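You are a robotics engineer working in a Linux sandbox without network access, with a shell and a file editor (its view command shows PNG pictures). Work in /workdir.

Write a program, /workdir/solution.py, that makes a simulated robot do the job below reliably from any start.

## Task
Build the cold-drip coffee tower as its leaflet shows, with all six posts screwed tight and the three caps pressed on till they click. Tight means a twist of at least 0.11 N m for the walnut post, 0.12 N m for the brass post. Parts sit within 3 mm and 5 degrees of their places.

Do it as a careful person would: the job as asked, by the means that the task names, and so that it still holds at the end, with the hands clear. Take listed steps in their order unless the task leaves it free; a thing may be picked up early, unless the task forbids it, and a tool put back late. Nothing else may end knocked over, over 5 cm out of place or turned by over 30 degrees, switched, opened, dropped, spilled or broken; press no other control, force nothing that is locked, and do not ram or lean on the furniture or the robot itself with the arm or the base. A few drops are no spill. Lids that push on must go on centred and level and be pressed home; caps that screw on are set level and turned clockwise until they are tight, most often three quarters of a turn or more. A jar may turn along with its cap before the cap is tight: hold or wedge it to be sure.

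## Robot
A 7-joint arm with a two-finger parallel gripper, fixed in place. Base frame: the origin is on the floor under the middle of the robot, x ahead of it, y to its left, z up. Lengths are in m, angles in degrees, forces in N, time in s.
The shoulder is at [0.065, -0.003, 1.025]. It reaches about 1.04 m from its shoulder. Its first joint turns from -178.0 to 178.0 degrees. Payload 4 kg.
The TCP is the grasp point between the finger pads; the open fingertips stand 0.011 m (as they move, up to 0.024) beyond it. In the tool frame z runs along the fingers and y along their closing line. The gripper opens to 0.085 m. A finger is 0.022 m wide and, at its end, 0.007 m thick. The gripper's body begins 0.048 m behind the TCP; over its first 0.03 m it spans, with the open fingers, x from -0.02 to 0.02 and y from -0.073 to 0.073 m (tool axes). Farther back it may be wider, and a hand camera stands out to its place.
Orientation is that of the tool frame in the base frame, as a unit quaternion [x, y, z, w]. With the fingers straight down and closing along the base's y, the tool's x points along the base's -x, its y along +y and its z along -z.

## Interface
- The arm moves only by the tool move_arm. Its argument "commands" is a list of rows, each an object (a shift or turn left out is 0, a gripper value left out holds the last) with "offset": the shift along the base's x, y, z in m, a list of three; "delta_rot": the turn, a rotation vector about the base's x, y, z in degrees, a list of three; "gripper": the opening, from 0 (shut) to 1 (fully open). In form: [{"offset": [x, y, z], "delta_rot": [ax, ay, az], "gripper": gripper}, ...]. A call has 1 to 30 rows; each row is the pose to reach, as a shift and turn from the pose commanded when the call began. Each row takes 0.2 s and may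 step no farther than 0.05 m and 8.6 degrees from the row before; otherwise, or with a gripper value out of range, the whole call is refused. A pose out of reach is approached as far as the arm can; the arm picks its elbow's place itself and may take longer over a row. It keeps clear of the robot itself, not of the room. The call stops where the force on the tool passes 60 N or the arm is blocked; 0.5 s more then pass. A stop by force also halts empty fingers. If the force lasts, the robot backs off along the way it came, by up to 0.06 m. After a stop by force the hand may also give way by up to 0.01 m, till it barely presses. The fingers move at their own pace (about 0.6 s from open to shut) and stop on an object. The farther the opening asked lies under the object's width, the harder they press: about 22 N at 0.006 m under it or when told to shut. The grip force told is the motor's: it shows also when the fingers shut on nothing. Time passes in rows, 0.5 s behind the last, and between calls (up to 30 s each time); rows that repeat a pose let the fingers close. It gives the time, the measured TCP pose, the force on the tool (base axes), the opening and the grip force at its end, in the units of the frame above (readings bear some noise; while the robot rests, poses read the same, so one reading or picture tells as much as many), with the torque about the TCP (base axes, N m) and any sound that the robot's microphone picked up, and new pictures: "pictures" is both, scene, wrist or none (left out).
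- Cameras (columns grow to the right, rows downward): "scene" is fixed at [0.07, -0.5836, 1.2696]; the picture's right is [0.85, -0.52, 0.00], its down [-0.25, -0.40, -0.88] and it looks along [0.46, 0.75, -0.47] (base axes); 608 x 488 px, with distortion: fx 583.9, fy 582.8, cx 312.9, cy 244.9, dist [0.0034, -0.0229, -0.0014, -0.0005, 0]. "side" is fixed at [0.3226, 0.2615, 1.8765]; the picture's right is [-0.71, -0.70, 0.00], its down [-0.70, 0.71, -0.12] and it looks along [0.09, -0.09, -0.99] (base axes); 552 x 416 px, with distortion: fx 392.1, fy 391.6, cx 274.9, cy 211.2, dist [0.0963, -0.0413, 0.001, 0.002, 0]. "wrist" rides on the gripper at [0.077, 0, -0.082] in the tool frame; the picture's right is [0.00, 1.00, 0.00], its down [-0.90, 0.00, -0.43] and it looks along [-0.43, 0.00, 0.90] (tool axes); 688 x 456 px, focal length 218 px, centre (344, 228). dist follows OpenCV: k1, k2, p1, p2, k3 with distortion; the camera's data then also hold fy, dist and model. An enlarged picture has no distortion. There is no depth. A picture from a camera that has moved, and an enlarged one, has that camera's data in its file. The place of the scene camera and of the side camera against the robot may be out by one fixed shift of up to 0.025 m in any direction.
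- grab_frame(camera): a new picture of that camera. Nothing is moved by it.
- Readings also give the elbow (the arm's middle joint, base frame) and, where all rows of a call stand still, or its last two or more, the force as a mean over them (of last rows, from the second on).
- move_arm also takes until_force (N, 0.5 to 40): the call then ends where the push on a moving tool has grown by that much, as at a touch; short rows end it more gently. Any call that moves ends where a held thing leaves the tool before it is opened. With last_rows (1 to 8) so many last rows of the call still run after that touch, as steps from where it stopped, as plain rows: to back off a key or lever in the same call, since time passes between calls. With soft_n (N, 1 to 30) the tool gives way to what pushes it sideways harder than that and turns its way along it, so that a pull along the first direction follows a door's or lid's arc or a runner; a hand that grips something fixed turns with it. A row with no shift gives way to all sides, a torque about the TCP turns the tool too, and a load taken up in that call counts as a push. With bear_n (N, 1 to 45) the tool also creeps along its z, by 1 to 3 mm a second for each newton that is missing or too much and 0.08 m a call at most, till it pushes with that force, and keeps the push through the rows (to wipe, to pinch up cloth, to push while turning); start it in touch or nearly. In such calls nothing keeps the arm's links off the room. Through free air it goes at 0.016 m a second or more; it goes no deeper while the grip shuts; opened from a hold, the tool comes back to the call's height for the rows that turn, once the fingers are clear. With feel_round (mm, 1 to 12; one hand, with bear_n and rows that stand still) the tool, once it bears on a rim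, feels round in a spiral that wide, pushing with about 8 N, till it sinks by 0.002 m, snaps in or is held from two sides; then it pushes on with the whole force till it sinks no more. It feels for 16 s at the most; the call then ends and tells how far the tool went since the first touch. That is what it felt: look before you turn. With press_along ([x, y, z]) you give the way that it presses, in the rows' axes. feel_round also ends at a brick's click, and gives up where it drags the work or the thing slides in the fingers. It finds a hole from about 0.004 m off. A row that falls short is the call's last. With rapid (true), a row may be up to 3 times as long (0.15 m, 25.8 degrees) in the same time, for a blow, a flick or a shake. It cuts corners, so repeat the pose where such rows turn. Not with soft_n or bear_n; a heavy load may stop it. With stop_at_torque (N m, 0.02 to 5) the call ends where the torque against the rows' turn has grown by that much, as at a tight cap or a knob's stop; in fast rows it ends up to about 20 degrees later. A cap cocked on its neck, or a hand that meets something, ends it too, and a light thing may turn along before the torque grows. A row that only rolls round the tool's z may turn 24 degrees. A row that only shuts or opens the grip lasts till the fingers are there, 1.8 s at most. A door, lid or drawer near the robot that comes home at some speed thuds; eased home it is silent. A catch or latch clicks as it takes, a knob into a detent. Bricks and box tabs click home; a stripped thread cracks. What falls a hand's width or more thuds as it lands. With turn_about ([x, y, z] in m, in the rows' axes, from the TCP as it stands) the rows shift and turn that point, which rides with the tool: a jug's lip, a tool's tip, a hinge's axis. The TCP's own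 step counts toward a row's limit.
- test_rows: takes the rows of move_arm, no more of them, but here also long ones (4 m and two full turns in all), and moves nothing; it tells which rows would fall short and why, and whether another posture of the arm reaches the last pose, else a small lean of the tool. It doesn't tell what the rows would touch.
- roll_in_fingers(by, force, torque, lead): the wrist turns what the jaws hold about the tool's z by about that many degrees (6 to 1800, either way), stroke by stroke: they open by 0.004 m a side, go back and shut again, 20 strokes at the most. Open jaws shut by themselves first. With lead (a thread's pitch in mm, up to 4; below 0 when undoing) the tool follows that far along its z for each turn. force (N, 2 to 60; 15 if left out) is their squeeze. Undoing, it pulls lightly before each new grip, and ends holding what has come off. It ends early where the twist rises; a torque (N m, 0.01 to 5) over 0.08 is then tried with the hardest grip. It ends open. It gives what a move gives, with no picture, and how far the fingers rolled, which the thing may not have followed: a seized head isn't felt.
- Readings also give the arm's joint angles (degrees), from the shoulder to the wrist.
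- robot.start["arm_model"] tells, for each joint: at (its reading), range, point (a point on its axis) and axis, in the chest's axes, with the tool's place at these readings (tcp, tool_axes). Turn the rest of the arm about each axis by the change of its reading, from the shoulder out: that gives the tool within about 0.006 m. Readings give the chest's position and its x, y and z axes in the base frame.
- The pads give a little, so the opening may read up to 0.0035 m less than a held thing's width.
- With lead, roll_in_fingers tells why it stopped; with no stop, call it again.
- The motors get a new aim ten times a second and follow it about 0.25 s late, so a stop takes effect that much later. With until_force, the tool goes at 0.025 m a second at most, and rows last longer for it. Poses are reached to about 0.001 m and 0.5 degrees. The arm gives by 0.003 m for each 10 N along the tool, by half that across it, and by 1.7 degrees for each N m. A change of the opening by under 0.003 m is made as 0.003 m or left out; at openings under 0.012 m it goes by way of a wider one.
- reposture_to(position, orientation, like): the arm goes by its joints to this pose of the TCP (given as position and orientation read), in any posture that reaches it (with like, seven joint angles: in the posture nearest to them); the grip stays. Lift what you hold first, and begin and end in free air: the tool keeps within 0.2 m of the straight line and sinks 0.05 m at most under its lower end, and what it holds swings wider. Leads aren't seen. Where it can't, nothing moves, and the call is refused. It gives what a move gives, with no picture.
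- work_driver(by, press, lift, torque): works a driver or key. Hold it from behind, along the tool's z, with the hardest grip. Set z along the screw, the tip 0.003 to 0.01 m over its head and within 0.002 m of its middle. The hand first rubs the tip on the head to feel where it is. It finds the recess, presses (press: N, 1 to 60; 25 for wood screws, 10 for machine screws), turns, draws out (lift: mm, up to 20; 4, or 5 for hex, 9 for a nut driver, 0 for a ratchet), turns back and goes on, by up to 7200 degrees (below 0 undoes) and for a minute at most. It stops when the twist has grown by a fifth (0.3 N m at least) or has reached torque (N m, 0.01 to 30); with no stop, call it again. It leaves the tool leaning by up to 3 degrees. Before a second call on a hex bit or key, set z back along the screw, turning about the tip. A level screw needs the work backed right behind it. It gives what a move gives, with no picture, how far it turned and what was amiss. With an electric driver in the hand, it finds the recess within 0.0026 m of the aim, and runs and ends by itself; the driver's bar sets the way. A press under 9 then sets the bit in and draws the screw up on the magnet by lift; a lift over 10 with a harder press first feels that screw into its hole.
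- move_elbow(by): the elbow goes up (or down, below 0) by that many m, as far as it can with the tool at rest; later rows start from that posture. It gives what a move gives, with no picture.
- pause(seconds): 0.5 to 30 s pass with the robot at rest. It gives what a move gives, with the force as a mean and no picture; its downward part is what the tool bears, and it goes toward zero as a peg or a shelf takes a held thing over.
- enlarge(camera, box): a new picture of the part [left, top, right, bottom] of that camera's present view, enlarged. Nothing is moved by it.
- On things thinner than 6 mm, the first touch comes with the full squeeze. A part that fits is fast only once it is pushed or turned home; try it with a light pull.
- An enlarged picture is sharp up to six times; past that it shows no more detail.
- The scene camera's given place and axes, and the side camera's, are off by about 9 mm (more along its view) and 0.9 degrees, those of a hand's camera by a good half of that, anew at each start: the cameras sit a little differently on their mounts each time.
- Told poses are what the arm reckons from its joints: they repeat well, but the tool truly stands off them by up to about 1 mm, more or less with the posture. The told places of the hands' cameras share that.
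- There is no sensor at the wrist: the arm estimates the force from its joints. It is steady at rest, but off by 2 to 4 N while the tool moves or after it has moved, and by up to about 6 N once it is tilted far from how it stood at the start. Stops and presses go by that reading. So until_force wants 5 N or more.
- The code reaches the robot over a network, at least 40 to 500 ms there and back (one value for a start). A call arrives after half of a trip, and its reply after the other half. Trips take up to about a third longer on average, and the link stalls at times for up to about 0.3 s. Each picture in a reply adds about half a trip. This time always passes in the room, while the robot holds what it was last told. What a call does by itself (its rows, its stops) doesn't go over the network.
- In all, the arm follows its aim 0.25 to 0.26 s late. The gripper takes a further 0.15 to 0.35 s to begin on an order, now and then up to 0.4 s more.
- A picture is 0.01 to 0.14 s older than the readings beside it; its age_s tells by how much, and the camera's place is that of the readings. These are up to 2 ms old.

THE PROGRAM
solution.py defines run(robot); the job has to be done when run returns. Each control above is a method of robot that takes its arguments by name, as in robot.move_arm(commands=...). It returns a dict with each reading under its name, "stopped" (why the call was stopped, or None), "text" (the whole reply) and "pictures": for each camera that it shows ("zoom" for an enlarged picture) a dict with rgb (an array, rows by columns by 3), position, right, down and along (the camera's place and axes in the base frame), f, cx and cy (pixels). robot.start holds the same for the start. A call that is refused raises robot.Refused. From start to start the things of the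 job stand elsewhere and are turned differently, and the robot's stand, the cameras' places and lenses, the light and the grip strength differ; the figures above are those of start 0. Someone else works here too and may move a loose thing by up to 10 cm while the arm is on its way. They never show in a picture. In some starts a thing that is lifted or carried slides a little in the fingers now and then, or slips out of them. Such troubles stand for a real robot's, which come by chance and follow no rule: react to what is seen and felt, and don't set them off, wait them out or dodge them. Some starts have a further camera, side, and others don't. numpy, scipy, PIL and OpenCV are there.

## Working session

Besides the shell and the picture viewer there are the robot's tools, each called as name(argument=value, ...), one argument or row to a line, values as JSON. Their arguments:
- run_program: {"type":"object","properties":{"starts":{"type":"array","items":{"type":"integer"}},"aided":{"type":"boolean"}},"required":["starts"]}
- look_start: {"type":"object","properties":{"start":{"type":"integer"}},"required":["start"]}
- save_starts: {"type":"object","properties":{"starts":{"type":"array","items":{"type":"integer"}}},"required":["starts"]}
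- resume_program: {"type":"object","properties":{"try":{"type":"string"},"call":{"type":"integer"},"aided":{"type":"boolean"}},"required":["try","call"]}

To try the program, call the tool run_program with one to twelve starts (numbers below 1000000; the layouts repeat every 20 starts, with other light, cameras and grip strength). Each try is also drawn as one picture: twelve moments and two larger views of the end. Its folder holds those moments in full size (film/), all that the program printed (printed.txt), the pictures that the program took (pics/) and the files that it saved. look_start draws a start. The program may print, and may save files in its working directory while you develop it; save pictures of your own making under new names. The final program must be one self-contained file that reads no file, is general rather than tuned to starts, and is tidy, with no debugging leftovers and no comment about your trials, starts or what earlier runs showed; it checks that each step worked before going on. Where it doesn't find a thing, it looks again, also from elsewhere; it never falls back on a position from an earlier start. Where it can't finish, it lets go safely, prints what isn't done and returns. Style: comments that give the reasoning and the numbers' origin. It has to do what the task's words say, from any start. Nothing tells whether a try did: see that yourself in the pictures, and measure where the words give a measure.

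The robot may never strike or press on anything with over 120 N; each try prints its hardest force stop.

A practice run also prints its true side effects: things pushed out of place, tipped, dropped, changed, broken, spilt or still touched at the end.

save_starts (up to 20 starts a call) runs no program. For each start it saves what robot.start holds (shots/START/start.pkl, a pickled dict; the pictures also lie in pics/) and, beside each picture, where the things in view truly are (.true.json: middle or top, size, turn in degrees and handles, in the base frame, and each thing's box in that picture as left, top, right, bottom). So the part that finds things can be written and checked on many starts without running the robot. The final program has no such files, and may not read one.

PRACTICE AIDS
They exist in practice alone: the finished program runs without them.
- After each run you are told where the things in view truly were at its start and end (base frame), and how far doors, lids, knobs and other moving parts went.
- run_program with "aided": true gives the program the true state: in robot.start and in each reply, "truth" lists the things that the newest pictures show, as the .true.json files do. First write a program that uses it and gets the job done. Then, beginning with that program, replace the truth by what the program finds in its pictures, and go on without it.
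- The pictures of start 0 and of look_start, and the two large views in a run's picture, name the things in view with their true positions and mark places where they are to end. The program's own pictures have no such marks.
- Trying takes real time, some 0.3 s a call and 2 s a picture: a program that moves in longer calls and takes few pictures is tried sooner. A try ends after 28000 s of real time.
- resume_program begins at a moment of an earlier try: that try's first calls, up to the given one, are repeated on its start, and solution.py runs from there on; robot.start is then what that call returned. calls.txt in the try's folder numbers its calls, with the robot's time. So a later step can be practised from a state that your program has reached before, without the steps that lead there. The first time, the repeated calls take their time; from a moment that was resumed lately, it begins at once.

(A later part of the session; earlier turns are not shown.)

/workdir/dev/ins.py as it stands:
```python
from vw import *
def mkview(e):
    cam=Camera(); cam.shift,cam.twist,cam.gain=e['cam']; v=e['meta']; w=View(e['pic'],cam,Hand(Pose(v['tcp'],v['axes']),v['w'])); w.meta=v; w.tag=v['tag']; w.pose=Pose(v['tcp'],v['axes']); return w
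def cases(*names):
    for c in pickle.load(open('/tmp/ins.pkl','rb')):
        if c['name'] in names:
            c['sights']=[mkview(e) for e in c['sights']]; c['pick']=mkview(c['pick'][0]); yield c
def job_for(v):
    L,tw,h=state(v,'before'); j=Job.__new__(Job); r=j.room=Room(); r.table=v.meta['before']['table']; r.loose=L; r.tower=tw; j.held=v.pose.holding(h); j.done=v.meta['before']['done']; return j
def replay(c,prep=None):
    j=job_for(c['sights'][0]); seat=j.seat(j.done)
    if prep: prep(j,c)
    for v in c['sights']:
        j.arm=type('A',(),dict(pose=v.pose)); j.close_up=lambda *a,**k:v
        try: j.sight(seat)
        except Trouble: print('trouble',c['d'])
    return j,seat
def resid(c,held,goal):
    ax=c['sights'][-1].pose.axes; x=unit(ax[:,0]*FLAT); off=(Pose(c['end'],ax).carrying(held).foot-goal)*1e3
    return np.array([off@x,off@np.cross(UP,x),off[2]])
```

```bash
cd /workdir; sed -n 1250,1600p solution.py
```

```text
        places, goal_floor = [(grip.low, 12 * MM)], grip.low
        if seat.on_table:
            # Held by its middle, a part that is turned over does not swing in the fingers.  Where it
            # is hemmed in, a grip nearer to an end or to the fingertips has to do.
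            heights = middle + length * np.array([0, 0.2, -0.2, 0.38, -0.38] if length > 0.03 else [0])
            places = list(itertools.product(heights, (12 * MM, 7 * MM, 3 * MM)))
            goal_floor = goal.bottom - goal.foot[2] + MM
        ways = {}
        for lean, heading in itertools.product(range(-156, 157, 6), (-30, 150) if shape.trio else (0,)):
            # At both ends the fingers must point downwards, within 63 degrees.
            way = Pose.pointing(np.zeros(3), heading, lean).way
            goal_ups = [up for roll in rolls(goal)[:2] if (up := goal.rolled(roll).axes[2]) @ way < -0.45]
            for roll in rolls(thing) if goal_ups else []:
                up = thing.rolled(roll).axes[2]
                floors = [(up, floor - thing.foot[2]), (goal_ups[0], goal_floor)]
                for height, depth in places if up @ way < -0.45 else []:
                    held, bearing = hold(shape, heading, lean, height, depth, floors)
                    if bearing >= 4:
                        shaky = ((height - middle) / 0.02) ** 2 + 0.012 / depth if seat.on_table else 0
                        key = (lean, heading, roll, *np.round(held.foot / 0.002))
                        ways.setdefault(key, (15 / bearing + shaky, roll, held))
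        return sorted(ways.values(),
                      key=lambda way: way[0] + lean_cost(Pose.putting(way[2], thing.rolled(way[1]))))

    def plan(self, thing, seats):
        """How to bring a thing to the first of the seats that can be served, or None.

        The result is the thing's roll, the thing in the tool's frame, the seat and the roll there."""
        others = self.obstacles(but=thing)
        picks, way_out = self.picks(thing, seats[0]) if seats else [], self.way_out(thing)

        @functools.cache
        def picking(index):
            _, roll, held = picks[index]
            pose, width = Pose.putting(held, thing.rolled(roll)), GRIPS[thing.shape].width
            fingers, rest = Hand(pose, width + 3 * MM).gaps(thing.skin(), 0)
            # Closed, the hand must not bear on the wrong place or on another thing.
            if fingers < 0.3 * MM or rest < 2 * MM or min(Hand(pose, width).gaps(others, 0)) < 1.5 * MM:
                return np.inf
            missed = sum(norm(miss.tcp - pose.tcp) < 0.03 and abs(miss.axes[:, 1] @ pose.axes[:, 1]) > 0.8
                         and angle_between(miss.way, pose.way) < 25 for miss in self.misses)
            return self.station_cost(pose, held, way_out, others) + 20 * missed

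        for seat in seats:
            least, best, placings = np.inf, None, {}
            for index, (cost, roll, held) in enumerate(picks):
                if cost + lean_cost(Pose.putting(held, thing.rolled(roll))) > least:
                    break
                if cost + picking(index) < least:
                    key = tuple(np.round(np.r_[held.foot / MM, held.axes.ravel() * 50]))
                    if key not in placings:
                        placings[key] = self.placing(held, seat, others)
                    total = cost + picking(index) + placings[key][0]
                    if total < least:
                        least, best = total, (roll, held, seat, placings[key][1])
            if best:
                return best
        return None

    def viewpoints(self, thing, lens):
        """Poses from which the camera sees a thing closely: two, from sides well apart, if it can."""
        points, others = self.obstacles(), [other for other in self.things() if other is not thing]
        outward, single = heading_of(thing.middle - SHOULDER), []
        for rise in np.arange(0.05, 0.4, 0.06) + thing.shape.size / 2:
            options = []
            for spin in (60, -60, 30, -30, 90, -90, 0, 130, -130):
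                pose = Pose.pointing(thing.middle + UP * rise, outward + spin).within_reach()
                eye = pose.tcp + pose.axes @ lens
                if (pose.reachable() and self.column_gaps([pose], FULL_OPENING, points).min() > 10 * MM
                        and not any(other.hides(thing.middle[None], eye)[0] for other in others)):
                    options.append((pose, eye))
            for (one, eye1), (two, eye2) in itertools.combinations(options, 2):
                if norm(eye1 - eye2) > 0.1:
                    return [one, two]
            single = single or [pose for pose, _ in options[:1]]
        return single

    def mosaic(self, views, height, image):
        """A grid of spots at a height over the table, and the mean of what the views show there;
        0 where fewer than two of them show the spot."""
        grid = np.stack(np.meshgrid(np.arange(0.2, 1.1, GRID), np.arange(-0.5, 0.9, GRID), 0), -1)[:, :, 0]
        grid = grid + UP * (self.table + height)
        values, inside = map(np.array, zip(*(view.read(image(view), grid) for view in views)))
        seen = inside.sum(0)
        return grid, (values * inside).sum(0, float) * (seen > 1) / (seen + 0.01)

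    def find_edges(self, views):
        """The table's near and side edges: its wood runs on for 25 cm or more, a stray patch does not."""
        grid, wood = self.mosaic(views, 0, lambda view: view.paint_map("wood"))
        columns, rows = ((wood > 0.4).sum(axis) * GRID > 0.25 for axis in (0, 1))
        if not (columns.any() and rows.any()):
            raise Trouble("the table is not to be seen")
        self.edges = grid[0, columns, 0].min(), grid[rows, 0, 1].min(), grid[rows, 0, 1].max()

    def inset(self, points):
        """How far within the table's edges the points are."""
        (near, right, left), x, y = self.edges, points[..., 0], points[..., 1]
        return np.min([x - near, y - right, left - y], 0)

    def bare_spots(self, views, radius):
        """Spots of bare table or tray with so much room round them, the handiest first: far from
        things and from the table's edges, and 0.55 m from the shoulder, where the arm is nimblest."""
        grid, grey = self.mosaic(views, TRAY, lambda view: view.paint_map("grey"))
        wood = self.mosaic(views, 0, lambda view: view.paint_map("wood"))[1]
        # A pin, a rail or a rim on a tray shows as an edge at the same spot in most views.
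        edges = self.mosaic(views, TRAY, lambda view: view.edge_map().max(-1))[1]
        tray = (grey > 0.25) & (grey > wood)
        room = GRID * np.maximum(ndimage.distance_transform_edt(~tray & (edges > 0)),
                                 ndimage.distance_transform_edt(tray & (edges < 0.45)))
        spots = grid - TRAY * UP * ~tray[..., None]
        room, spots = room[::3, ::3].ravel(), spots[::3, ::3].reshape(-1, 3)
        free = KDTree(self.obstacles()[:, :2]).query(spots[:, :2])[0]
        options, chosen = [], []
        for spot, bare, gap, inset in zip(spots, room - radius, free - radius, self.inset(spots) - radius):
            if min(bare, inset) > 8 * MM and gap > 0.025:
                options.append((0.06 / gap + 0.02 / bare + 0.08 / (inset + 0.02)
                                + abs(norm((spot - SHOULDER) * FLAT) - 0.55) / 0.1, *spot))
        for _, *spot in sorted(options):
            if all(norm(other - spot) > 0.05 for other in chosen):
                chosen.append(np.array(spot))
        return chosen[:8]

# ---------------------------------------------------------------------------- the job

# The leaflet's steps: the part, what takes it, and in mm the height of its foot over that one's,
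# how deep it goes in, and how high it rides before it is screwed or pressed home.
LEAFLET = [(BEAKER, BASE, 22, 4, 0), (LID, BEAKER, 63, 7, 0), *[(WALNUT_POST, BASE, 22, 12, 4)] * 3,
           (SHELF, BASE, 130, 22.5, 0), (CUP, SHELF, -16, 26, 0), (SCREEN, CUP, 5, 65, 0),
           *[(BRASS_POST, BASE, 140, 12.5, 4)] * 3, (SHELF, BASE, 245, 18, 0),
           *[(CAP, BASE, 255, 8, 1.5)] * 3, (JAR, SHELF, -30, 40, 0), (JAR_LID, JAR, 88, 7, 0)]
# The plainest are looked for first, so that they are not taken for others.
SEARCH_ORDER = [SHELF, JAR, BEAKER, LID, CUP, SCREEN, JAR_LID, BRASS_POST, WALNUT_POST, CAP]
# Distance and heading from the shoulder, and lean, of views that together cover the table in
# reach at least twice.  They take the picture's upper part, which the fingers leave free.
OVERVIEW = [(0.47, 50, 10), (0.6, 55, 15), (0.6, 36, 15), (0.6, 18, 26), (0.6, 8, 15),
            (0.6, -12, 15), (0.47, -25, 10), (0.47, 0, 10), (0.47, 25, 10)]
OVERVIEW_BOX = (156, 10, 532, 259)
SEEN, SURE = 0.22, 0.42     # matches: a true part's is mostly over the second, a false one's under the first
PITCH, TWIST = 1.25, 0.15   # the posts' M8 thread in mm, and N m: a quarter over the task's twist
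ATTEMPTS = 6


class Job:
    def __init__(self, robot):
        self.arm, self.camera, self.room = Arm(robot), Camera(), Room()
        self.held = self.origin = self.lost_at = None       # the part in the tool's frame, and where it lay
        self.views, self.first_views, self.rounds = [], [], 0
        self.refuted = []           # things that a closer look did not bear out
        self.done = 0

    # ------------------------------------------------------------------------ moving

    def travel(self, pose, opening=None):
        arm = self.arm
        widest = max(arm.opening, opening or 0)
        arm.raise_elbow()
        arm.glide(self.room.route(arm.aim, pose, widest, self.held, arm.posture(arm.aim)), opening)
        if self.held and arm.opening < GRIPS[self.held.shape].width - 10 * MM:
            raise Dropped("the fingers are empty")

    def lookout(self, distance=0.47, heading=25, lean=10):
        return Pose.pointing(SHOULDER * FLAT + distance * level(heading) + UP * (self.room.table + 0.45),
                             heading, lean).within_reach()

    # ------------------------------------------------------------------------ looking

    def overview(self):
        """Pictures of the whole table.  They are always taken from the same places, so that what
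        has changed since the first ones stands out."""
        self.arm.glide(column(self.arm.aim, self.lookout().tcp[2]))
        self.arm.reposture(self.lookout(*OVERVIEW[0]))
        views = []
        for place in OVERVIEW:
            self.travel(self.lookout(*place))
            views.append(self.arm.picture(OVERVIEW_BOX, self.camera))
        for view, first in zip(views, self.first_views):
            view.before = first
        self.views, self.first_views = views, self.first_views or list(views)

    def look_around(self, centre):
        """Further, slanting pictures, which see behind and under things; each time from other sides."""
        self.rounds += 1
        outward, points = heading_of(centre - SHOULDER) + wrap(17 * self.rounds, 45), self.room.obstacles()
        for heading in outward + np.array([85, 40, 0, -40, -85]):
            tcp = centre * FLAT - 0.2 * level(heading) + UP * (self.room.table + 0.3)
            pose = Pose.pointing(tcp, heading, 28).within_reach()
            if pose.reachable() and self.room.column_gaps([pose], FULL_OPENING, points).min() > CLEAR:
                self.travel(pose)
                self.views.append(self.arm.picture(OVERVIEW_BOX, self.camera))

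    def close_up(self, *things, margin=8 * MM):
        points = np.concatenate([thing.skin() for thing in things])
        shifts = margin * np.r_[np.eye(3), -np.eye(3)]
        return self.arm.close_up(np.concatenate([points + shift for shift in shifts]), self.camera)

    def calibrate(self):
        """Find the camera's place on its mount, and the table's height, from a shelf's sharp circles."""
        self.camera, self.first_views = Camera(), []
        self.overview()
        spots = self.room.spots()
        spots = spots[spots[:, 2] == spots[:, 2].max()]
        colours = np.concatenate([values[inside] for values, inside in
                                  (view.read(view.smooth, spots[::17]) for view in self.views)])
        red, green, blue = colours.T
        self.camera.gain = WOOD_COLOUR / np.median(colours[(red > 1.2 * blue) & (green < 1.6 * blue)], 0)
        # Till then the views do not agree, so each is searched by itself.
        models = [Thing(SHELF, np.zeros(3))]
        shelves = [shelf for view in self.views
                   for score, shelf in search([view], models, 2, spots, []) if score > SURE]
        if not shelves:
            raise Trouble("no shelf is to be seen")
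        shelf, views = min(shelves, key=lambda shelf: norm(shelf.foot - SHOULDER)), []
        shelf.move(0, swing(shelf.axis, UP))        # it lies level, whatever one view made of it
        outward = heading_of(shelf.foot - SHOULDER)
        # Turns of the hand tell the camera's shift, and its travel tells the camera's turn.
        for spin, lean, back, side in ((75, 30, 0.06, 0), (0, 8, 0.03, 0.07),
                                       (-75, 30, 0.06, 0), (0, -12, 0, -0.07)):
            heading = outward + spin
            tcp = shelf.foot + 0.15 * UP - back * level(heading) + side * level(heading + 90)
            self.travel(Pose.pointing(tcp, heading, lean).within_reach())
            views.append(self.close_up(shelf, margin=15 * MM))
        fit(views, {shelf: freedom(10, 0, 5)}, start=12, calibrate=True)
        fit(views + self.views, {shelf: freedom(3, 0, 3)}, start=1.5, calibrate=True)
        if min(edge_match(some, shelf) for some in (views, self.views)) < 0.55:     # a true fit has 0.7
            raise Trouble("the camera could not be calibrated")
        self.room.table = shelf.foot[2] - TRAY - RAILS

    def rest(self, views, thing):
        """Where a fit comes near a way of lying flat, that is how the thing lies."""
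        tilt = min(thing.shape.tilts, key=lambda tilt: abs(tilt - thing.tilt))
        spot = self.room.supports(thing)[0]
        if abs(tilt - thing.tilt) > 4 or abs(spot[2] - thing.bottom) > 3 * MM:
            return False
        thing.move(0, swing(thing.axis, Thing.resting(thing.shape, spot, tilt, heading_of(thing.axis)).axis))
        thing.move(UP * (spot[2] - thing.bottom), np.zeros(3))
        fit(views, {thing: freedom((2, 2, 0), 0, 2)}, self.room.things(), start=2)
        return True

    def find_tower(self):
        """Find the base at first, and later the tower, if it has been moved, by its topmost board."""
        def placed(shift, yaw):
            trial = Tower([part.shifted() for part in parts])
            trial.move(shift, UP * yaw)
            fit(self.views, {trial: freedom((3, 3, 0), 0, 2)}, room.loose, start=4)
            return edge_match(self.views, trial, room.loose), trial

        room = self.room
        parts = room.tower.parts or [Thing(BASE, UP * room.table)]
        rated = [placed(0, 0) if room.tower.parts else (0, None)]
        if rated[0][0] < SURE:
            top, spots = [part for part in parts if part.shape.trio][-1], room.spots()
            spots = spots[spots[:, 2] == room.table] * FLAT
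            for _, board in search(self.views, [top.shifted(-top.foot * FLAT)], 1, spots, []):
                rated += [placed((board.middle - top.middle) * FLAT, yaw) for yaw in range(-60, 60, 6)]
        score, tower = max(rated, key=lambda pair: pair[0])
        if score < SEEN:
            raise Trouble("the base is not to be seen")
        room.tower = tower

    def find(self, shape, least):
        """Look for the missing parts of a shape: upright first, then fallen over, and at last, when
        one has to make do with the `least` match, leaning anyhow."""
        def stages():
            yield resting_poses(shape, np.zeros(3), [0]), room.spots()
            yield resting_poses(shape, np.zeros(3), shape.tilts[1:]), room.spots()
            if least < SURE and self.views[0].before:
                yield any_poses(shape), room.changes(self.views, shape)

        room, count, found = self.room, self.missing(shape), []
        for models, spots in stages():
            for score, thing in search(self.views, models, count + 1, spots, room.things()):
                doubts = sum(other.shape is shape and norm(other.middle - thing.middle) < shape.size / 4
                             for other in self.refuted)
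                found.append((score * 0.7 ** doubts, thing))
            best = distinct(found, count, room.things())
            if sum(score > SURE for score, _ in best) == count:
                break
        room.loose += [thing for score, thing in best if score > least]

    def missing(self, shape):
        known = sum(thing.shape is shape for thing in self.room.things())
        return max(0, sum(step[0] is shape for step in LEAFLET) - known)

    def survey(self):
        """Bring all that is known of the table up to date, from the latest overview."""
        room = self.room
        room.find_edges(self.first_views)
        room.board = max(room.board, find_board(self.views, room.table), key=len)
        self.find_tower()
        room.loose = [thing for thing in room.loose if settle(self.views, thing, room.things()) > SURE]
        for shape in filter(self.missing, SEARCH_ORDER):
            self.find(shape, SURE)
        if any(map(self.missing, SEARCH_ORDER)):
            self.look_around(room.tower.middle if self.lost_at is None or self.rounds % 2 else self.lost_at)
            for shape in filter(self.missing, SEARCH_ORDER):
                self.find(shape, SEEN)

    def confirm(self, views, thing):
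        if match(views, thing, self.room.things()) < SEEN:
            self.room.loose.remove(thing)
            self.refuted.append(thing)
            raise Trouble(f"the {thing.shape.name} is not where it was seen")

    def inspect(self, thing):
        """Tell how a thing lies from two close views, trying all the ways in which it could."""
        def rate(trial):
            # The arm's told pose errs by a mm either way, so each view may shift the trial a little.
            copies = {view: trial.shifted() for view in views}
            for view, copy in copies.items():
                fit([view], {copy: freedom((1, 1, 0), 0, 2)}, others, start=2.5)
            trial.foot = np.mean([copy.foot for copy in copies.values()], 0)
            discord = max(norm(copy.foot - trial.foot) for copy in copies.values()) / (2.5 * MM)
            # A cup's closed end has a plainer outline that also matches its open end, so it counts
            # too how many edges a trial explains beyond the quarter that it would hit by chance.
            edges = sum((edge_hits([view], copy, others) - 0.25).sum() for view, copy in copies.items())
            return (np.mean([match([view], copy, others) for view, copy in copies.items()]) * max(1, edges)
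                    * np.exp(-discord ** 2) * (trial.bottom > room.table - 4 * MM))

        room, shape, views = self.room, thing.shape, []
        others = [other for other in room.things() if other is not thing]
        for pose in room.viewpoints(thing, self.arm.lens):
            self.travel(pose, GRIPS[shape].opening)
            views.append(self.close_up(thing, margin=12 * MM))
        if views:
            # A cap is too small for the overview to tell even roughly how it lies.
            flat = [pose for spot in room.supports(thing)[:2]
                    for pose in resting_poses(shape, spot, shape.tilts)
                    if shape is CAP or abs(pose.axis @ thing.axis) > 0.9]
            leaning = [trial.shifted() for trial in [thing, thing] + flat]
            leaning[1].move(0, 180 * thing.axes[:, 0])      # end for end
            for trial in flat:
                fit(views, {trial: freedom((2, 2, 0), 0, 15)}, others, start=2.5)
            for trial in leaning:
                settle(views, trial, others)
            # Lying flat is much the likelier, and a freer fit gains a little by its freedom alone.
            best = max(flat + leaning, key=lambda trial: rate(trial) * (1.25 if trial in flat else 1))
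            thing.foot, thing.axes = best.foot, best.axes
            self.rest(views, thing)
        self.confirm(views, thing)

    # ------------------------------------------------------------------------ handling

    def pick(self, thing, held):
        arm, room, grip = self.arm, self.room, GRIPS[thing.shape]
        self.travel(backed(Pose.putting(held, thing), held).within_reach(), grip.opening)
        views = [self.close_up(thing)]
        window = min(4, thing.shape.size / MM / 11)         # or a tray's edge might draw a small part away
        fit(views, {thing: freedom((3, 3, 0.3), 0.3, 2)}, room.things(), start=window)
        self.confirm(views, thing)
        pose = Pose.putting(held, thing)
        back = backed(pose, held).within_reach()
```

```bash
cd /workdir; sed -n 1600,1888p solution.py
```

```text
        back = backed(pose, held).within_reach()
        # A fingertip that meets a tray's edge just short of its aim still has enough of the part.
        blocked = (arm.touch([step.within_reach() for step in straight(back, pose, 5 * MM)], 8)
                   and norm(arm.pose.tcp - pose.tcp) > 6 * MM)
        if not blocked:
            arm.grip(grip.width - 12 * MM)
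        # The pads give by up to 3.5 mm, and by twice that where only their tips bear.
        if blocked or not -9.5 * MM < arm.opening - grip.width < 2.5 * MM:
            room.misses.append(pose)
            arm.grip(grip.opening)
            arm.glide([back])
            raise Trouble(f"the fingers did not get hold of the {thing.shape.name}")
        way = [arm.aim] + [pose.shifted(shift) for shift in room.way_out(thing)]
        room.loose.remove(thing)
        self.held, self.origin = arm.pose.holding(thing), thing
        self.held.foot[1] = held.foot[1]            # the closing fingers centre it
        arm.glide([step for start, end in zip(way, way[1:]) for step in straight(start, end, 5 * MM)])

    def sight_tower(self, views, seat, part):
        """Measure where the tower, and with it the seat, stands in a picture that also shows the part."""
        room, tower = self.room, self.room.tower
        fit(views, {tower: freedom((2, 2, 0.3), 0, 1)}, [part] + room.loose, start=3)
        if edge_match(views, tower, [part] + room.loose) < SEEN:
            raise Trouble("the tower is not where it was seen")
        if seat.on.shape is not BASE:               # it has some play in its own seat
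            fit(views, {seat.on: freedom((0.5, 0.5, 0))}, [part] + room.things(), start=1)

    def sight(self, seat):
        """Measure in one picture how the part sits in the fingers and where its seat is, so that
        the camera's errors cancel.  The part may have slid down by as much as the pads allow."""
        pose, others = self.arm.pose, self.room.things()
        part, rated = pose.carrying(self.held), []
        views = [self.close_up(part, seat.goal, seat.goal.shifted(-0.02 * UP), margin=12 * MM)]
        axes = turn(UP * heading_of(pose.axes[:, 1]))       # along the closing line, across it, up
        for slide, window in [(0, 1.2)] + [(slide * MM, 3.5) for slide in range(0, 25, 3)]:
            trial = part.shifted(-UP * slide)
            give = freedom((1, window / 3.5, 1.5 if slide else 0.4), (1, 0.7), 1, axes)
            fit(views, {trial: give}, others, start=window)
            # A squashed part looks smaller, as if it had gone off along the line of sight.  But a
            # slide goes straight down, and no slide is likelier than any.
            doubt = ((trial.middle - part.middle) @ axes[:, 1] / (6 * MM)) ** 2 + 0.1 * bool(slide)
            rated.append((edge_match(views, trial, others) - doubt, trial))
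        part = max(rated, key=lambda pair: pair[0])[1]
        self.held = pose.holding(part)
        if not seat.on_table:
            self.sight_tower(views, seat, part)

    def lower(self, seat, roll):
        """Carry the held part over its seat and let it down till it rests there."""
        arm = self.arm

        def over(height):
            return Pose.putting(self.held, seat.goal.rolled(roll).shifted(UP * height))

        def shortfall():
            return arm.pose.carrying(self.held).middle[2] - seat.goal.middle[2] - seat.rest

        # A part that has missed stands on the rim, its whole entry too high.
        allowed = np.clip(0.55 * (seat.entry - seat.rest), 2.3 * MM, 5 * MM)
        self.travel(over(seat.entry + HOVER).within_reach())
        for attempt in range(3):
            self.sight(seat)
            arm.glide([over(seat.entry + 5 * MM).within_reach()] * 2)
            self.sight(seat)
            # The press of 10 N seats the lids; short rows keep it from overshooting.
            way = straight(over(seat.entry + 5 * MM), over(seat.rest - 25 * MM), 2 * MM)
            touched = arm.touch([pose.within_reach() for pose in way], 10)
            if seat.on_table:
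                return
            if touched and attempt and shortfall() > allowed:
                arm.follow([arm.aim] * 2, bear_n=10, feel_round=3, press_along=[0, 0, -1])
            if touched and shortfall() < allowed:
                return
            arm.glide(column(arm.aim, over(seat.entry + HOVER).tcp[2]))
        raise Trouble(f"the {seat.shape.name} does not go into its place")

    def release(self):
        arm, held = self.arm, self.held
        part = arm.pose.carrying(held)
        self.room.loose.append(part)
        self.held = None
        arm.grip(GRIPS[part.shape].opening)
        arm.glide([pose.within_reach() for pose in straight(arm.aim, backed(arm.aim, held), 0.02)])
        return part

    def transfer(self, thing, plan):
        roll, held, seat, final_roll = plan
        thing.axes = thing.rolled(roll).axes
        self.pick(thing, held)
        try:
            self.lower(seat, final_roll)
        except Dropped:
            self.room.loose.append(seat.goal)       # it may have dropped in; the survey will tell
            raise
        return self.release()

    def table_seats(self, shape, tilt):
        """Seats on bare spots.  A part laid across the arm's line can be stood up from there."""
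        spots = self.room.bare_spots(self.views, shape.size / 2 if tilt % 180 else shape.radius + 8 * MM)
        return [Seat(shape, Thing.resting(shape, spot, tilt, heading_of(spot - SHOULDER) + side))
                for spot in spots for side in ((110, -110) if tilt else (0,))]

    def set_aside(self):
        """Put down what the fingers hold, as nearly upright as the grip allows, or else where it lay."""
        shape, points = self.held.shape, self.room.obstacles()
        seats = ((seat, *self.room.placing(self.held, seat, points))
                 for tilt in shape.tilts for seat in self.table_seats(shape, tilt))
        self.lower(*next(((seat, roll) for seat, cost, roll in seats if cost < np.inf),
                         (Seat(shape, self.origin, entry=12 * MM), 0)))
        self.release()

    def shift_aside(self, thing):
        """Stand a loose thing on the bare table, or lay it there so that it can be stood up next.
        The result is the thing in its new place, or None if the hand cannot get at it."""
        for tilt in (0, min(thing.shape.tilts, key=lambda tilt: abs(tilt - 90))):
            plan = self.room.plan(thing, self.table_seats(thing.shape, tilt))
            if plan:
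                return self.transfer(thing, plan)
        return None

    def make_way(self):
        """Close behind the finished tower the hand could not get at a part, so it is moved early."""
        middle = self.room.tower.middle
        for thing in list(self.room.loose):
            away = (thing.middle - middle) * FLAT
            if norm(away) < 0.135 and away @ unit((middle - SHOULDER) * FLAT) > 0.09:
                self.inspect(thing)
                self.shift_aside(thing)

    def bring(self, seat, closely):
        """Bring a part to its seat, after turning it or clearing its neighbour away if need be."""
        room, shape = self.room, seat.shape
        parts = [thing for thing in room.loose if thing.shape is shape]
        if not parts:
            raise Trouble(f"no {shape.name} is to be seen")
        # One that has fallen comes first, before the tower grows round it; then the nearest, which
        # is the least hemmed in.  One that has resisted comes last.
        thing = min(parts, key=lambda part: norm(part.middle - SHOULDER)
                    - 1.5 * (part.tilt > 20 or part.bottom > room.table + 0.02)
                    + sum(norm(miss.tcp - part.middle) < shape.size for miss in room.misses))
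        for _ in range(5):
            if closely or 180 in shape.tilts or not self.rest(self.views, thing) or thing.tilt > 1:
                self.inspect(thing)
            plan = thing.tilt < 20 and room.plan(thing, [seat])
            if plan:
                return self.transfer(thing, plan)
            moved, closely = self.shift_aside(thing), True
            near = [other for other in room.loose if 0 < norm(other.middle - thing.middle) < 0.2]
            if moved:
                thing = moved
            elif not any(map(self.shift_aside, sorted(near, key=lambda other: -other.shape.height))):
                break
        raise Trouble(f"the hand cannot get at the {shape.name}")

    def accept(self, part, seat):
        """Check by sight that a part sits in its seat; from then on it belongs to the tower."""
        room, others = self.room, [other for other in self.room.things() if other is not part]
        views = [self.close_up(part, seat.goal.shifted(-0.02 * UP))]
        self.sight_tower(views, seat, part)
        goal = seat.goal
        trials = [part.shifted(), goal.shifted(UP * seat.rest)]     # as it was let go, and as it should be
        for trial in trials:
            fit(views, {trial: freedom((0.8, 0.8, 1.2), 1, 2)}, others, start=2.5)
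        best = max(trials, key=lambda trial: match(views, trial, others))
        part.foot, part.axes = best.foot, best.axes
        if match(views, part, room.things()) < SEEN or not seat.holds(part):
            raise Trouble(f"the {part.shape.name} does not sit in its place")
        part.foot, part.axes = goal.foot, goal.axes
        room.loose.remove(part)
        room.tower.parts.append(part)
        if not seat.rest:                           # all but posts and caps have some play
            fit(views, {part: freedom((0.8, 0.8, 0), 0, 1)}, room.things(), start=1.5)

    def screw(self, post):
        arm, grip = self.arm, GRIPS[post.shape]
        pose = Pose.pointing(post.foot + UP * (grip.low + 4 * MM + fingertip(grip.width)),
                             heading_of(post.foot - SHOULDER))
        back = backed(pose, pose.holding(post)).within_reach()
        self.travel(back, grip.opening)
        if arm.touch([step.within_reach() for step in straight(back, pose, 5 * MM)], 8):
            raise Trouble("something is in the way over the post")
        for _ in range(5):              # the thread takes three turns, and a call makes two and a half
            stopped = arm.call("roll_in_fingers", by=1800, lead=PITCH, torque=TWIST)
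            if stopped and "strokes slip" not in stopped:
                break
        arm.grip(grip.opening)
        arm.glide(column(arm.aim, back.tcp[2]))
        if not stopped or "torque asked" not in stopped:
            raise Trouble(f"the {post.shape.name} did not come tight: {stopped}")

    def press(self, cap):
        """Press a cap home with the shut fingertips; it clicks at about 18 N."""
        arm, top = self.arm, cap.foot + UP * CAP.height
        above = Pose.pointing(top + UP * (HOVER + fingertip(0)), heading_of(top - SHOULDER)).within_reach()
        pose = Pose(top - fingertip(0) * above.way, above.axes)
        self.travel(pose.shifted(8 * MM * UP), 0)
        for force in (24, 34):                      # the arm gives by nearly 1 mm for each newton
            pressed = arm.touch(straight(arm.aim, pose.shifted(-force * MM * UP), 1.2 * MM), force)
            arm.glide([pose.shifted(8 * MM * UP)])
            if arm.snaps >= sum(part.shape is CAP for part in self.room.tower.parts):
                return
        # No push fit withstands more than 30 N, so after that a cap is home even if it went unheard.
        if not pressed:
            raise Trouble("the cap did not click")

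    # ------------------------------------------------------------------------ the whole

    def seat(self, number):
        """The seat of the leaflet's step.  The far stud comes first, so nothing is carried over a post."""
        shape, taker, height, entry, rest = LEAFLET[number]
        on = [part for part in self.room.tower.parts[:number + 1] if part.shape is taker][-1]
        offset = UP * height * MM
        if rest:
            taken = [part.foot for part in self.room.tower.parts[:number + 1] if part.shape is shape]
            free = [stud for stud in offset + POST_CIRCLE * level(np.arange(3) * 120)
                    if all(norm(on.world(stud) - foot) > 0.03 for foot in taken)]
            offset = max(free, key=lambda stud: norm(on.world(stud) - SHOULDER))
        return Seat(shape, on, offset, entry * MM, rest * MM)

    def step(self, number, closely):
        room, seat = self.room, self.seat(number)
        if seat.shape is LID:
            self.make_way()
        seated = [thing for thing in room.loose if seat.holds(thing)]
        if seated:
            self.inspect(seated[0])
        part = seated[0] if seated else self.bring(seat, closely)
        self.accept(part, seat)
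        if seat.shape is CAP:
            self.press(part)
        elif seat.rest:
            self.screw(part)

    def recover(self):
        """Empty the hand and look at everything afresh, the part of the unfinished step too."""
        parts = self.room.tower.parts
        self.room.loose += parts[self.done + 1:]
        del parts[self.done + 1:]
        if self.held:
            self.set_aside()
        self.overview()
        self.survey()

    def note(self, trouble):
        print(f"  {trouble}")
        if isinstance(trouble, Dropped):
            self.held, self.lost_at = None, self.arm.pose.tcp

    def persist(self, action, afresh):
        """Try an action, which is told whether it has failed before, till it works."""
        for attempt in range(ATTEMPTS):
            try:
                if attempt:
                    afresh()
                return action(attempt > 0)
            except (Trouble, ValueError) as trouble:        # the latter, if a picture gives nothing to go by
                self.note(trouble)
        raise Trouble(f"{ATTEMPTS} attempts have failed")

    def build(self):
        self.persist(lambda _: (self.calibrate(), self.survey()), lambda: None)
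        for number, (shape, *_) in enumerate(LEAFLET):
            self.persist(functools.partial(self.step, number), self.recover)
            self.done += 1
            print(f"Step {self.done} of {len(LEAFLET)} is done: {shape.name}.")

    def finish(self):
        """Leave the hand empty and well clear."""
        def let_down():
            self.arm.touch(straight(self.arm.aim, self.arm.aim.shifted(-0.5 * UP), 5 * MM), 8)
            self.release()

        for action in (lambda: self.held and self.set_aside(), lambda: self.held and let_down(),
                       lambda: self.arm.glide(column(self.arm.aim, self.lookout().tcp[2])),
                       lambda: self.travel(self.lookout())):
            try:
                action()
            except Trouble as trouble:
                self.note(trouble)


def run(robot):
    job = Job(robot)
    try:
        job.build()
        print("The tower is built.")
    except Trouble as trouble:
        print(f"Giving up, as {trouble}.  Not done:", ", ".join(step[0].name for step in LEAFLET[job.done:]))
    job.finish()
```

```bash
cd /workdir; ls runs | grep -E "^01[5-7]" | tr '\n' ' '; echo; for s in 100 117 118; do f=runs/016_start$s/calls.txt; n=$(grep -n "feel_round" $f | head -1 | cut -d: -f1); echo "== $s line $n"; sed -n "$((n-14)),$((n+12))p" $f | cut -c1-260; done
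```

```text
015_start101 015_start102 015_start106 015_start108 015_start111 015_start112 015_start115 015_start116 016_start100 016_start103 016_start104 016_start105 016_start107 016_start109 016_start110 016_start113 016_start114 016_start117 016_start118 016_start119 017_start100 017_start117 017_start118 017_start119 
== 100 line 
== 117 line 
== 118 line sed: invalid option -- '1'
Usage: sed [OPTION]... {script-only-if-no-other-script} [input-file]...

  -n, --quiet, --silent
                 suppress automatic printing of pattern space
      --debug
                 annotate program execution
  -e script, --expression=script
                 add the script to the commands to be executed
  -f script-file, --file=script-file
                 add the contents of script-file to the commands to be executed
  --follow-symlinks
                 follow symlinks when processing in place
  -i[SUFFIX], --in-place[=SUFFIX]
                 edit files in place (makes backup if SUFFIX supplied)
  -l N, --line-length=N
                 specify the desired line-wrap length for the 'l' command
  --posix
                 disable all GNU extensions.
  -E, -r, --regexp-extended
                 use extended regular expressions in the script
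                 (for portability use POSIX -E).
  -s, --separate
                 consider files as separate rather than as a single,
                 continuous long stream.
      --sandbox
                 operate in sandbox mode (disable e/r/w commands).
  -u, --unbuffered
                 load minimal amounts of data from the input files and flush
                 the output buffers more often
  -z, --null-data
                 separate lines by NUL characters
      --help     display this help and exit
      --version  output version information and exit

If no -e, --expression, -f, or --file option is given, then the first
non-option argument is taken as the sed script to interpret.  All
remaining arguments are names of input files; if no input files are
specified, then the standard input is read.

GNU sed home page: <https://www.gnu.org/software/sed/>.
General help using GNU software: <https://www.gnu.org/gethelp/>.
sed: invalid option -- '1'
Usage: sed [OPTION]... {script-only-if-no-other-script} [input-file]...

  -n, --quiet, --silent
                 suppress automatic printing of pattern space
      --debug
                 annotate program execution
  -e script, --expression=script
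                 add the script to the commands to be executed
  -f script-file, --file=script-file
                 add the contents of script-file to the commands to be executed
  --follow-symlinks
                 follow symlinks when processing in place
  -i[SUFFIX], --in-place[=SUFFIX]
                 edit files in place (makes backup if SUFFIX supplied)
  -l N, --line-length=N
                 specify the desired line-wrap length for the 'l' command
  --posix
                 disable all GNU extensions.
  -E, -r, --regexp-extended
                 use extended regular expressions in the script
                 (for portability use POSIX -E).
  -s, --separate
                 consider files as separate rather than as a single,
                 continuous long stream.
      --sandbox
                 operate in sandbox mode (disable e/r/w commands).
  -u, --unbuffered
                 load minimal amounts of data from the input files and flush
                 the output buffers more often
  -z, --null-data
                 separate lines by NUL characters
      --help     display this help and exit
      --version  output version information and exit

If no -e, --expression, -f, or --file option is given, then the first
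non-option argument is taken as the sed script to interpret.  All
remaining arguments are names of input files; if no input files are
specified, then the standard input is read.

GNU sed home page: <https://www.gnu.org/software/sed/>.
General help using GNU software: <https://www.gnu.org/gethelp/>.
sed: invalid option -- '1'
Usage: sed [OPTION]... {script-only-if-no-other-script} [input-file]...

  -n, --quiet, --silent
                 suppress automatic printing of pattern space
      --debug
                 annotate program execution
  -e script, --expression=script
                 add the script to the commands to be executed
  -f script-file, --file=script-file
                 add the contents of script-file to the commands to be executed
  --follow-symlinks
                 follow symlinks when processing in place
  -i[SUFFIX], --in-place[=SUFFIX]
                 edit files in place (makes backup if SUFFIX supplied)
  -l N, --line-length=N
                 specify the desired line-wrap length for the 'l' command
  --posix
                 disable all GNU extensions.
  -E, -r, --regexp-extended
                 use extended regular expressions in the script
                 (for portability use POSIX -E).
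  -s, --separate
                 consider files as separate rather than as a single,
                 continuous long stream.
      --sandbox
                 operate in sandbox mode (disable e/r/w commands).
  -u, --unbuffered
                 load minimal amounts of data from the input files and flush
                 the output buffers more often
  -z, --null-data
                 separate lines by NUL characters
      --help     display this help and exit
      --version  output version information and exit

If no -e, --expression, -f, or --file option is given, then the first
non-option argument is taken as the sed script to interpret.  All
remaining arguments are names of input files; if no input files are
specified, then the standard input is read.

GNU sed home page: <https://www.gnu.org/software/sed/>.
General help using GNU software: <https://www.gnu.org/gethelp/>.
```

```bash
cd /workdir; cat dev/z_debug.py; cat dev/mk.sh; cat dev/t41.py; ls dev
```

```text
# ============ development logging (not part of the final program)
import pickle as _pk, time as _time, traceback as _tb, sys as _sys, builtins as _bi
np.set_printoptions(suppress=True, linewidth=200, precision=1)
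_LOG = open('dbg.txt', 'w'); _V = []; _J = []; _N = [0]; _T0 = _time.time(); _TRUTH = []
def _log(*a): _bi.print(*a, file=_LOG, flush=True)
def print(*a):
    t = f"[{_N[0]} t={_J[0].arm.state['time']:.0f} rt={_time.time()-_T0:.0f}]"; _log('##', t, *a)
    if not str(a[0]).startswith('Step'): _bi.print(t, *a)
def _d(t): return f"{t.shape.name}@{t.foot*1e3} tilt {t.tilt:.1f} h{heading_of(t.axis):.0f}"
def _state(job):
    tt = lambda t: (t.shape.name, t.foot.copy(), t.axes.copy())
    r = job.room
    return dict(loose=[tt(t) for t in r.loose], tower=[tt(t) for t in r.tower.parts], held=job.held and tt(job.held), table=r.table, board=r.board,
                cam=(job.camera.shift, job.camera.twist, job.camera.gain), done=job.done)
def _flush():
    for v in _V:
        if 'after' not in v: v['after'] = _state(_J[0])
_call = Arm.call
def _c(self, control, **k):
    _flush(); _N[0] += 1
    try: return _call(self, control, **k)
    finally:
        s = self.state; ex = {a: s[a] for a in ('heard', 'fingers rolled', 'strokes') if s.get(a)}
        kk = {a: b for a, b in k.items() if a not in ('commands', 'position', 'orientation', 'like')}
        _log(f"  {_N[0]} {control[:6]} {len(k.get('commands', []))} {kk or ''} t={s['time']:.0f} p={np.array(s['position'])*1e3} e={(self.pose.tcp-self.aim.tcp)*1e3} F={np.array(s['force'])} w={s['width']*1e3:.1f} j={np.round(s['joint angles']).astype(int)} el={(s['elbow']-SHOULDER)@np.cross(unit((self.pose.wrist-SHOULDER)*FLAT),UP)*1e3:.0f} {ex or ''} {str(s['stopped'] or '')[:90]}")
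Arm.call = _c
_pic = Arm.picture
def _p(self, box, camera):
    _N[0] += 1; v = _pic(self, box, camera); f = _sys._getframe(1)
    while f.f_code.co_name == 'close_up': f = f.f_back
    _V.append(dict(n=_N[0], tag=f.f_code.co_name, pic=dict(f=v.focal, cx=v.centre[0] + .5, cy=v.centre[1] + .5, position=v.told_eye, right=v.told_axes[:, 0], down=v.told_axes[:, 1], along=v.told_axes[:, 2]),
                   tcp=self.pose.tcp, axes=self.pose.axes, w=self.opening, before=_state(_J[0])))
    _LASTV[:] = [v]; return v
_LASTV = []
Arm.picture = _p
def _wrap(cls, name, after, before=lambda *a: None):
    f = getattr(cls, name)
    def g(self, *a):
        b = before(self, *a); r = None
        try:
            r = f(self, *a); return r
        finally:
            try: after(self, b, r, *a)
            except Exception: _log(_tb.format_exc())
    setattr(cls, name, g)
_init = Job.__init__
def _i(self, robot): _init(self, robot); _J.append(self)
Job.__init__ = _i
_wrap(Job, 'calibrate', lambda s, b, r: _log('calibrated', s.camera.shift*1e3, np.radians(turn_of(s.camera.twist))*1e3, s.room.table*1e3, s.camera.gain*10))
_wrap(Job, 'survey', lambda s, b, r: _log('survey board', len(s.room.board), 'tower', s.room.tower.parts and (_d(s.room.tower.parts[0]), round(heading_of(s.room.tower.parts[0].axes[:, 0]), 1), round(edge_match(s.views, s.room.tower, s.room.loose), 2)), *[f"\n     {_d(t)} {match(s.views, t, s.room.things()):.2f}" for t in s.room.loose]))
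_wrap(Job, 'confirm', lambda s, b, r, v, t: _log(f'confirm {_N[0]}', _d(t), f"m={match(v, t, s.room.things()):.2f} e={edge_match(v, t, s.room.things()):.2f}"))
def _sb(s, seat): return s.held.shifted(), seat.goal.foot, heading_of(s.room.tower.parts[0].axes[:, 0])
def _sa(s, b, r, seat):
    part = s.arm.pose.carrying(s.held)
    _log(f'sight {_N[0]} held moved', (s.held.foot-b[0].foot)*1e3, turn_of(s.held.axes@b[0].axes.T), 'goal', seat.goal.foot*1e3, 'moved', (seat.goal.foot-b[1])*1e3, f"yaw {heading_of(s.room.tower.parts[0].axes[:, 0]):.1f} e={edge_match(_LASTV, part, s.room.things()):.2f} p={paint_match(_LASTV, part, s.room.things()):.2f} tower={edge_match(_LASTV, s.room.tower, [part]):.2f}")
_wrap(Job, 'sight', _sa, _sb)
_wrap(Job, 'lower', lambda s, b, r, seat, roll: s.held and _log('LOWERED', seat.shape.name, 'foot off', (s.arm.pose.carrying(s.held).foot-seat.goal.foot)*1e3, f'tilt {s.arm.pose.carrying(s.held).tilt:.1f}'))
_holds = Seat.holds
def _h(self, t):
    if _sys._getframe(1).f_code.co_name == 'accept': _log(f'accept {_N[0]}', t.shape.name, (t.middle-self.goal.middle)*1e3, f'tilt {t.tilt:.1f} m={match(_LASTV, t, _J[0].room.things()):.2f}')
    return _holds(self, t)
Seat.holds = _h
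def _tb4(s, thing, plan):
    roll, held, seat, fr = plan; a = Pose.putting(held, thing.rolled(roll)); b = Pose.putting(held, seat.goal.rolled(fr))
    _log('TRANSFER', _d(thing), '->', _d(seat.goal), f"lean {angle_between(a.way,-UP):.0f}/{angle_between(b.way,-UP):.0f}", a.posture()[3:], b.posture()[3:])
_wrap(Job, 'transfer', lambda *a: None, _tb4)
_run = run
def run(robot):
    try: _run(robot)
    except Exception: _log(_tb.format_exc()); _bi.print(_tb.format_exc()[-900:])
    _flush(); _pk.dump(_V, open('views.pkl', 'wb'))
#!/bin/sh
# mk.sh            -> final solution.py ; mk.sh d [extra.py] -> with development logging
cd /workdir; cat src/[a-y]_*.py > solution.py
[ -n "$1" ] && cat dev/z_debug.py >> solution.py
[ -n "$2" ] && cat "$2" >> solution.py
python -m py_compile solution.py && wc -l solution.py
import ins,ld,vw,inspect
from ins import *
np.set_printoptions(precision=2)
src=open('/workdir/src/c_see.py').read(); a=src.index('def fit('); b=src.index('def edge_hits')
ld.VAGUE=[.02]
exec(src[a:b].replace('= 0.02 * (world','= (VAGUE[0] if isinstance(thing,Tower) else .02) * (world'),ld.__dict__)
for name in sys.argv[1:]:
  R={}
  for c in cases(name):
    key=name+(str(int(c['end'][2]>.98)) if name=='shelf' else ''); rs={}
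    j=job_for(c['sights'][0]); seat=j.seat(j.done); parts=[]
    for v in c['sights']:
        L,tw,h=state(v,'after'); parts.append(h)
    held=c['sights'][-1].pose.holding(parts[-1])
    if norm(resid(c,held,seat.goal.foot))>7: continue
    for vg in (.02,.005,.002,0):
        ld.VAGUE[0]=vg; j=job_for(c['sights'][0]); seat=j.seat(j.done); ms=[]
        for v,part in zip(c['sights'],parts):
            try: j.sight_tower([v],seat,part)
            except Trouble: pass
            ms.append(edge_match([v],j.room.tower,[part]))
        R.setdefault((key,vg),[]).append(np.r_[resid(c,held,seat.goal.foot),np.mean(ms),min(ms)])
  for k,a in R.items(): a=np.array(a); print(k,len(a),'mean',a.mean(0)[:4],'std',a.std(0)[:3],'rms',np.sqrt((a[:,:2]**2).sum(1).mean()).round(2),'worst',np.sort(norm(a[:,:2]))[-3:],'minmatch',np.sort(a[:,4])[:3],flush=True)
__pycache__
cal1.py
cal2.py
cams.pkl
corr0.npy
ed.py
ins.py
kin.py
ld.py
lg.py
lib0.py
lib1.py
lib2.py
mech007.py
mk.sh
mock.py
mock0.py
mont.py
prof1.py
pv.py
sh.py
t1.py
t10.py
t11.py
t12.py
t13.py
t14.py
t15.py
t16.py
t17.py
t18.py
t19.py
t2.py
t20.py
t21.py
t22.py
t23.py
t24.py
t25.py
t26.py
t27.py
t28.py
t29.py
t3.py
t30.py
t31.py
t32.py
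t33.py
t34.py
t35.py
t36.py
t37.py
t38.py
t39.py
t4.py
t40.py
t41.py
t5.py
t6.py
t7.py
t8.py
t9.py
vis0.py
vw.py
z_debug.py
z_drop.py
```

```bash
cd /workdir; head -c 1500 runs/016_start100/calls.txt; echo; ls runs/016_start100; for s in 100 117 118; do echo == $s; cat runs/016_start$s/printed.txt | cut -c1-160; grep -n -i -E "feel|felt|spiral|bear|drag" runs/016_start$s/calls.txt | cut -c1-300; done
```

```text
1 1.9 s move_arm
2 9.9 s reposture_to
3 11.7 s move_arm
4 11.8 s enlarge
5 14.6 s move_arm
6 14.7 s enlarge
7 17.7 s move_arm
8 17.9 s enlarge
9 20.9 s move_arm
10 21.1 s enlarge
11 23.4 s move_arm
12 23.6 s enlarge
13 26.6 s move_arm
14 26.7 s enlarge
15 29.7 s move_arm
16 29.9 s enlarge
17 32.8 s move_arm
18 33.0 s enlarge
19 36.0 s move_arm
20 36.1 s enlarge
21 65.9 s move_arm
22 67.2 s move_arm
23 67.4 s enlarge
24 71.9 s move_arm
25 72.1 s enlarge
26 76.0 s move_arm
27 76.2 s enlarge
28 78.3 s move_elbow
29 82.6 s move_arm
30 82.8 s enlarge
31 119.5 s move_arm
32 124.2 s move_arm
33 124.4 s enlarge
34 129.0 s move_arm
35 129.2 s enlarge
36 147.2 s move_arm
37 147.3 s enlarge
38 150.8 s move_arm
39 152.1 s move_arm
40 153.5 s move_arm
41 163.3 s move_arm
42 165.0 s move_arm
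43 165.2 s enlarge
44 168.2 s move_arm
45 168.4 s enlarge
46 172.8 s move_arm
47 174.1 s move_arm
48 175.4 s move_arm
49 175.5 s enlarge
50 177.7 s move_elbow
51 179.1 s move_elbow
52 183.2 s move_arm
53 183.4 s enlarge
54 188.0 s move_arm
55 188.2 s enlarge
56 204.2 s move_arm
57 204.3 s enlarge
58 207.2 s move_arm
59 209.6 s move_arm
60 211.0 s move_arm
61 217.4 s move_arm
62 217.6 s enlarge
63 220.4 s move_arm
64 220.5 s enlarge
65 225.3 s move_arm
66 226.6 s move_arm
67 227.9 s move_arm
68 228.0 s enlarge
69 245.5 s move_arm
70 245.6 s enlarge
71 250.0 s move_arm
72 251.4 s move_arm
73 252.9 s move_arm
74 259.7 s move_arm
75 259.8 s enlarge
76 262.2 s move_arm
77 262.4 s enlarge
78 266.8 s move_arm
calls.txt
film
film.png
pics
printed.txt
solution.py
== 100
Step 1 of 17 is done: beaker.
Step 2 of 17 is done: beaker lid.
Step 3 of 17 is done: walnut post.
Step 4 of 17 is done: walnut post.
Step 5 of 17 is done: walnut post.
Step 6 of 17 is done: shelf.
Step 7 of 17 is done: filter cup.
Step 8 of 17 is done: drip screen.
Step 9 of 17 is done: brass post.
Step 10 of 17 is done: brass post.
  the tower is not where it was seen
Step 11 of 17 is done: brass post.
Step 12 of 17 is done: shelf.
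Step 13 of 17 is done: cap.
Step 14 of 17 is done: cap.
Step 15 of 17 is done: cap.
Step 16 of 17 is done: jar.
Step 17 of 17 is done: jar lid.
The tower is built.
== 117
Step 1 of 17 is done: beaker.
Step 2 of 17 is done: beaker lid.
Step 3 of 17 is done: walnut post.
Step 4 of 17 is done: walnut post.
Step 5 of 17 is done: walnut post.
Step 6 of 17 is done: shelf.
Step 7 of 17 is done: filter cup.
Step 8 of 17 is done: drip screen.
Step 9 of 17 is done: brass post.
Step 10 of 17 is done: brass post.
Step 11 of 17 is done: brass post.
  the arm fell short of its aim
Step 12 of 17 is done: shelf.
Step 13 of 17 is done: cap.
Step 14 of 17 is done: cap.
Step 15 of 17 is done: cap.
Step 16 of 17 is done: jar.
Step 17 of 17 is done: jar lid.
The tower is built.
== 118
  the beaker is not where it was seen
Step 1 of 17 is done: beaker.
Step 2 of 17 is done: beaker lid.
Step 3 of 17 is done: walnut post.
Step 4 of 17 is done: walnut post.
Step 5 of 17 is done: walnut post.
Step 6 of 17 is done: shelf.
Step 7 of 17 is done: filter cup.
Step 8 of 17 is done: drip screen.
Step 9 of 17 is done: brass post.
Step 10 of 17 is done: brass post.
Step 11 of 17 is done: brass post.
Step 12 of 17 is done: shelf.
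  the tower is not where it was seen
Step 13 of 17 is done: cap.
Step 14 of 17 is done: cap.
Step 15 of 17 is done: cap.
Step 16 of 17 is done: jar.
Step 17 of 17 is done: jar lid.
The tower is built.
```

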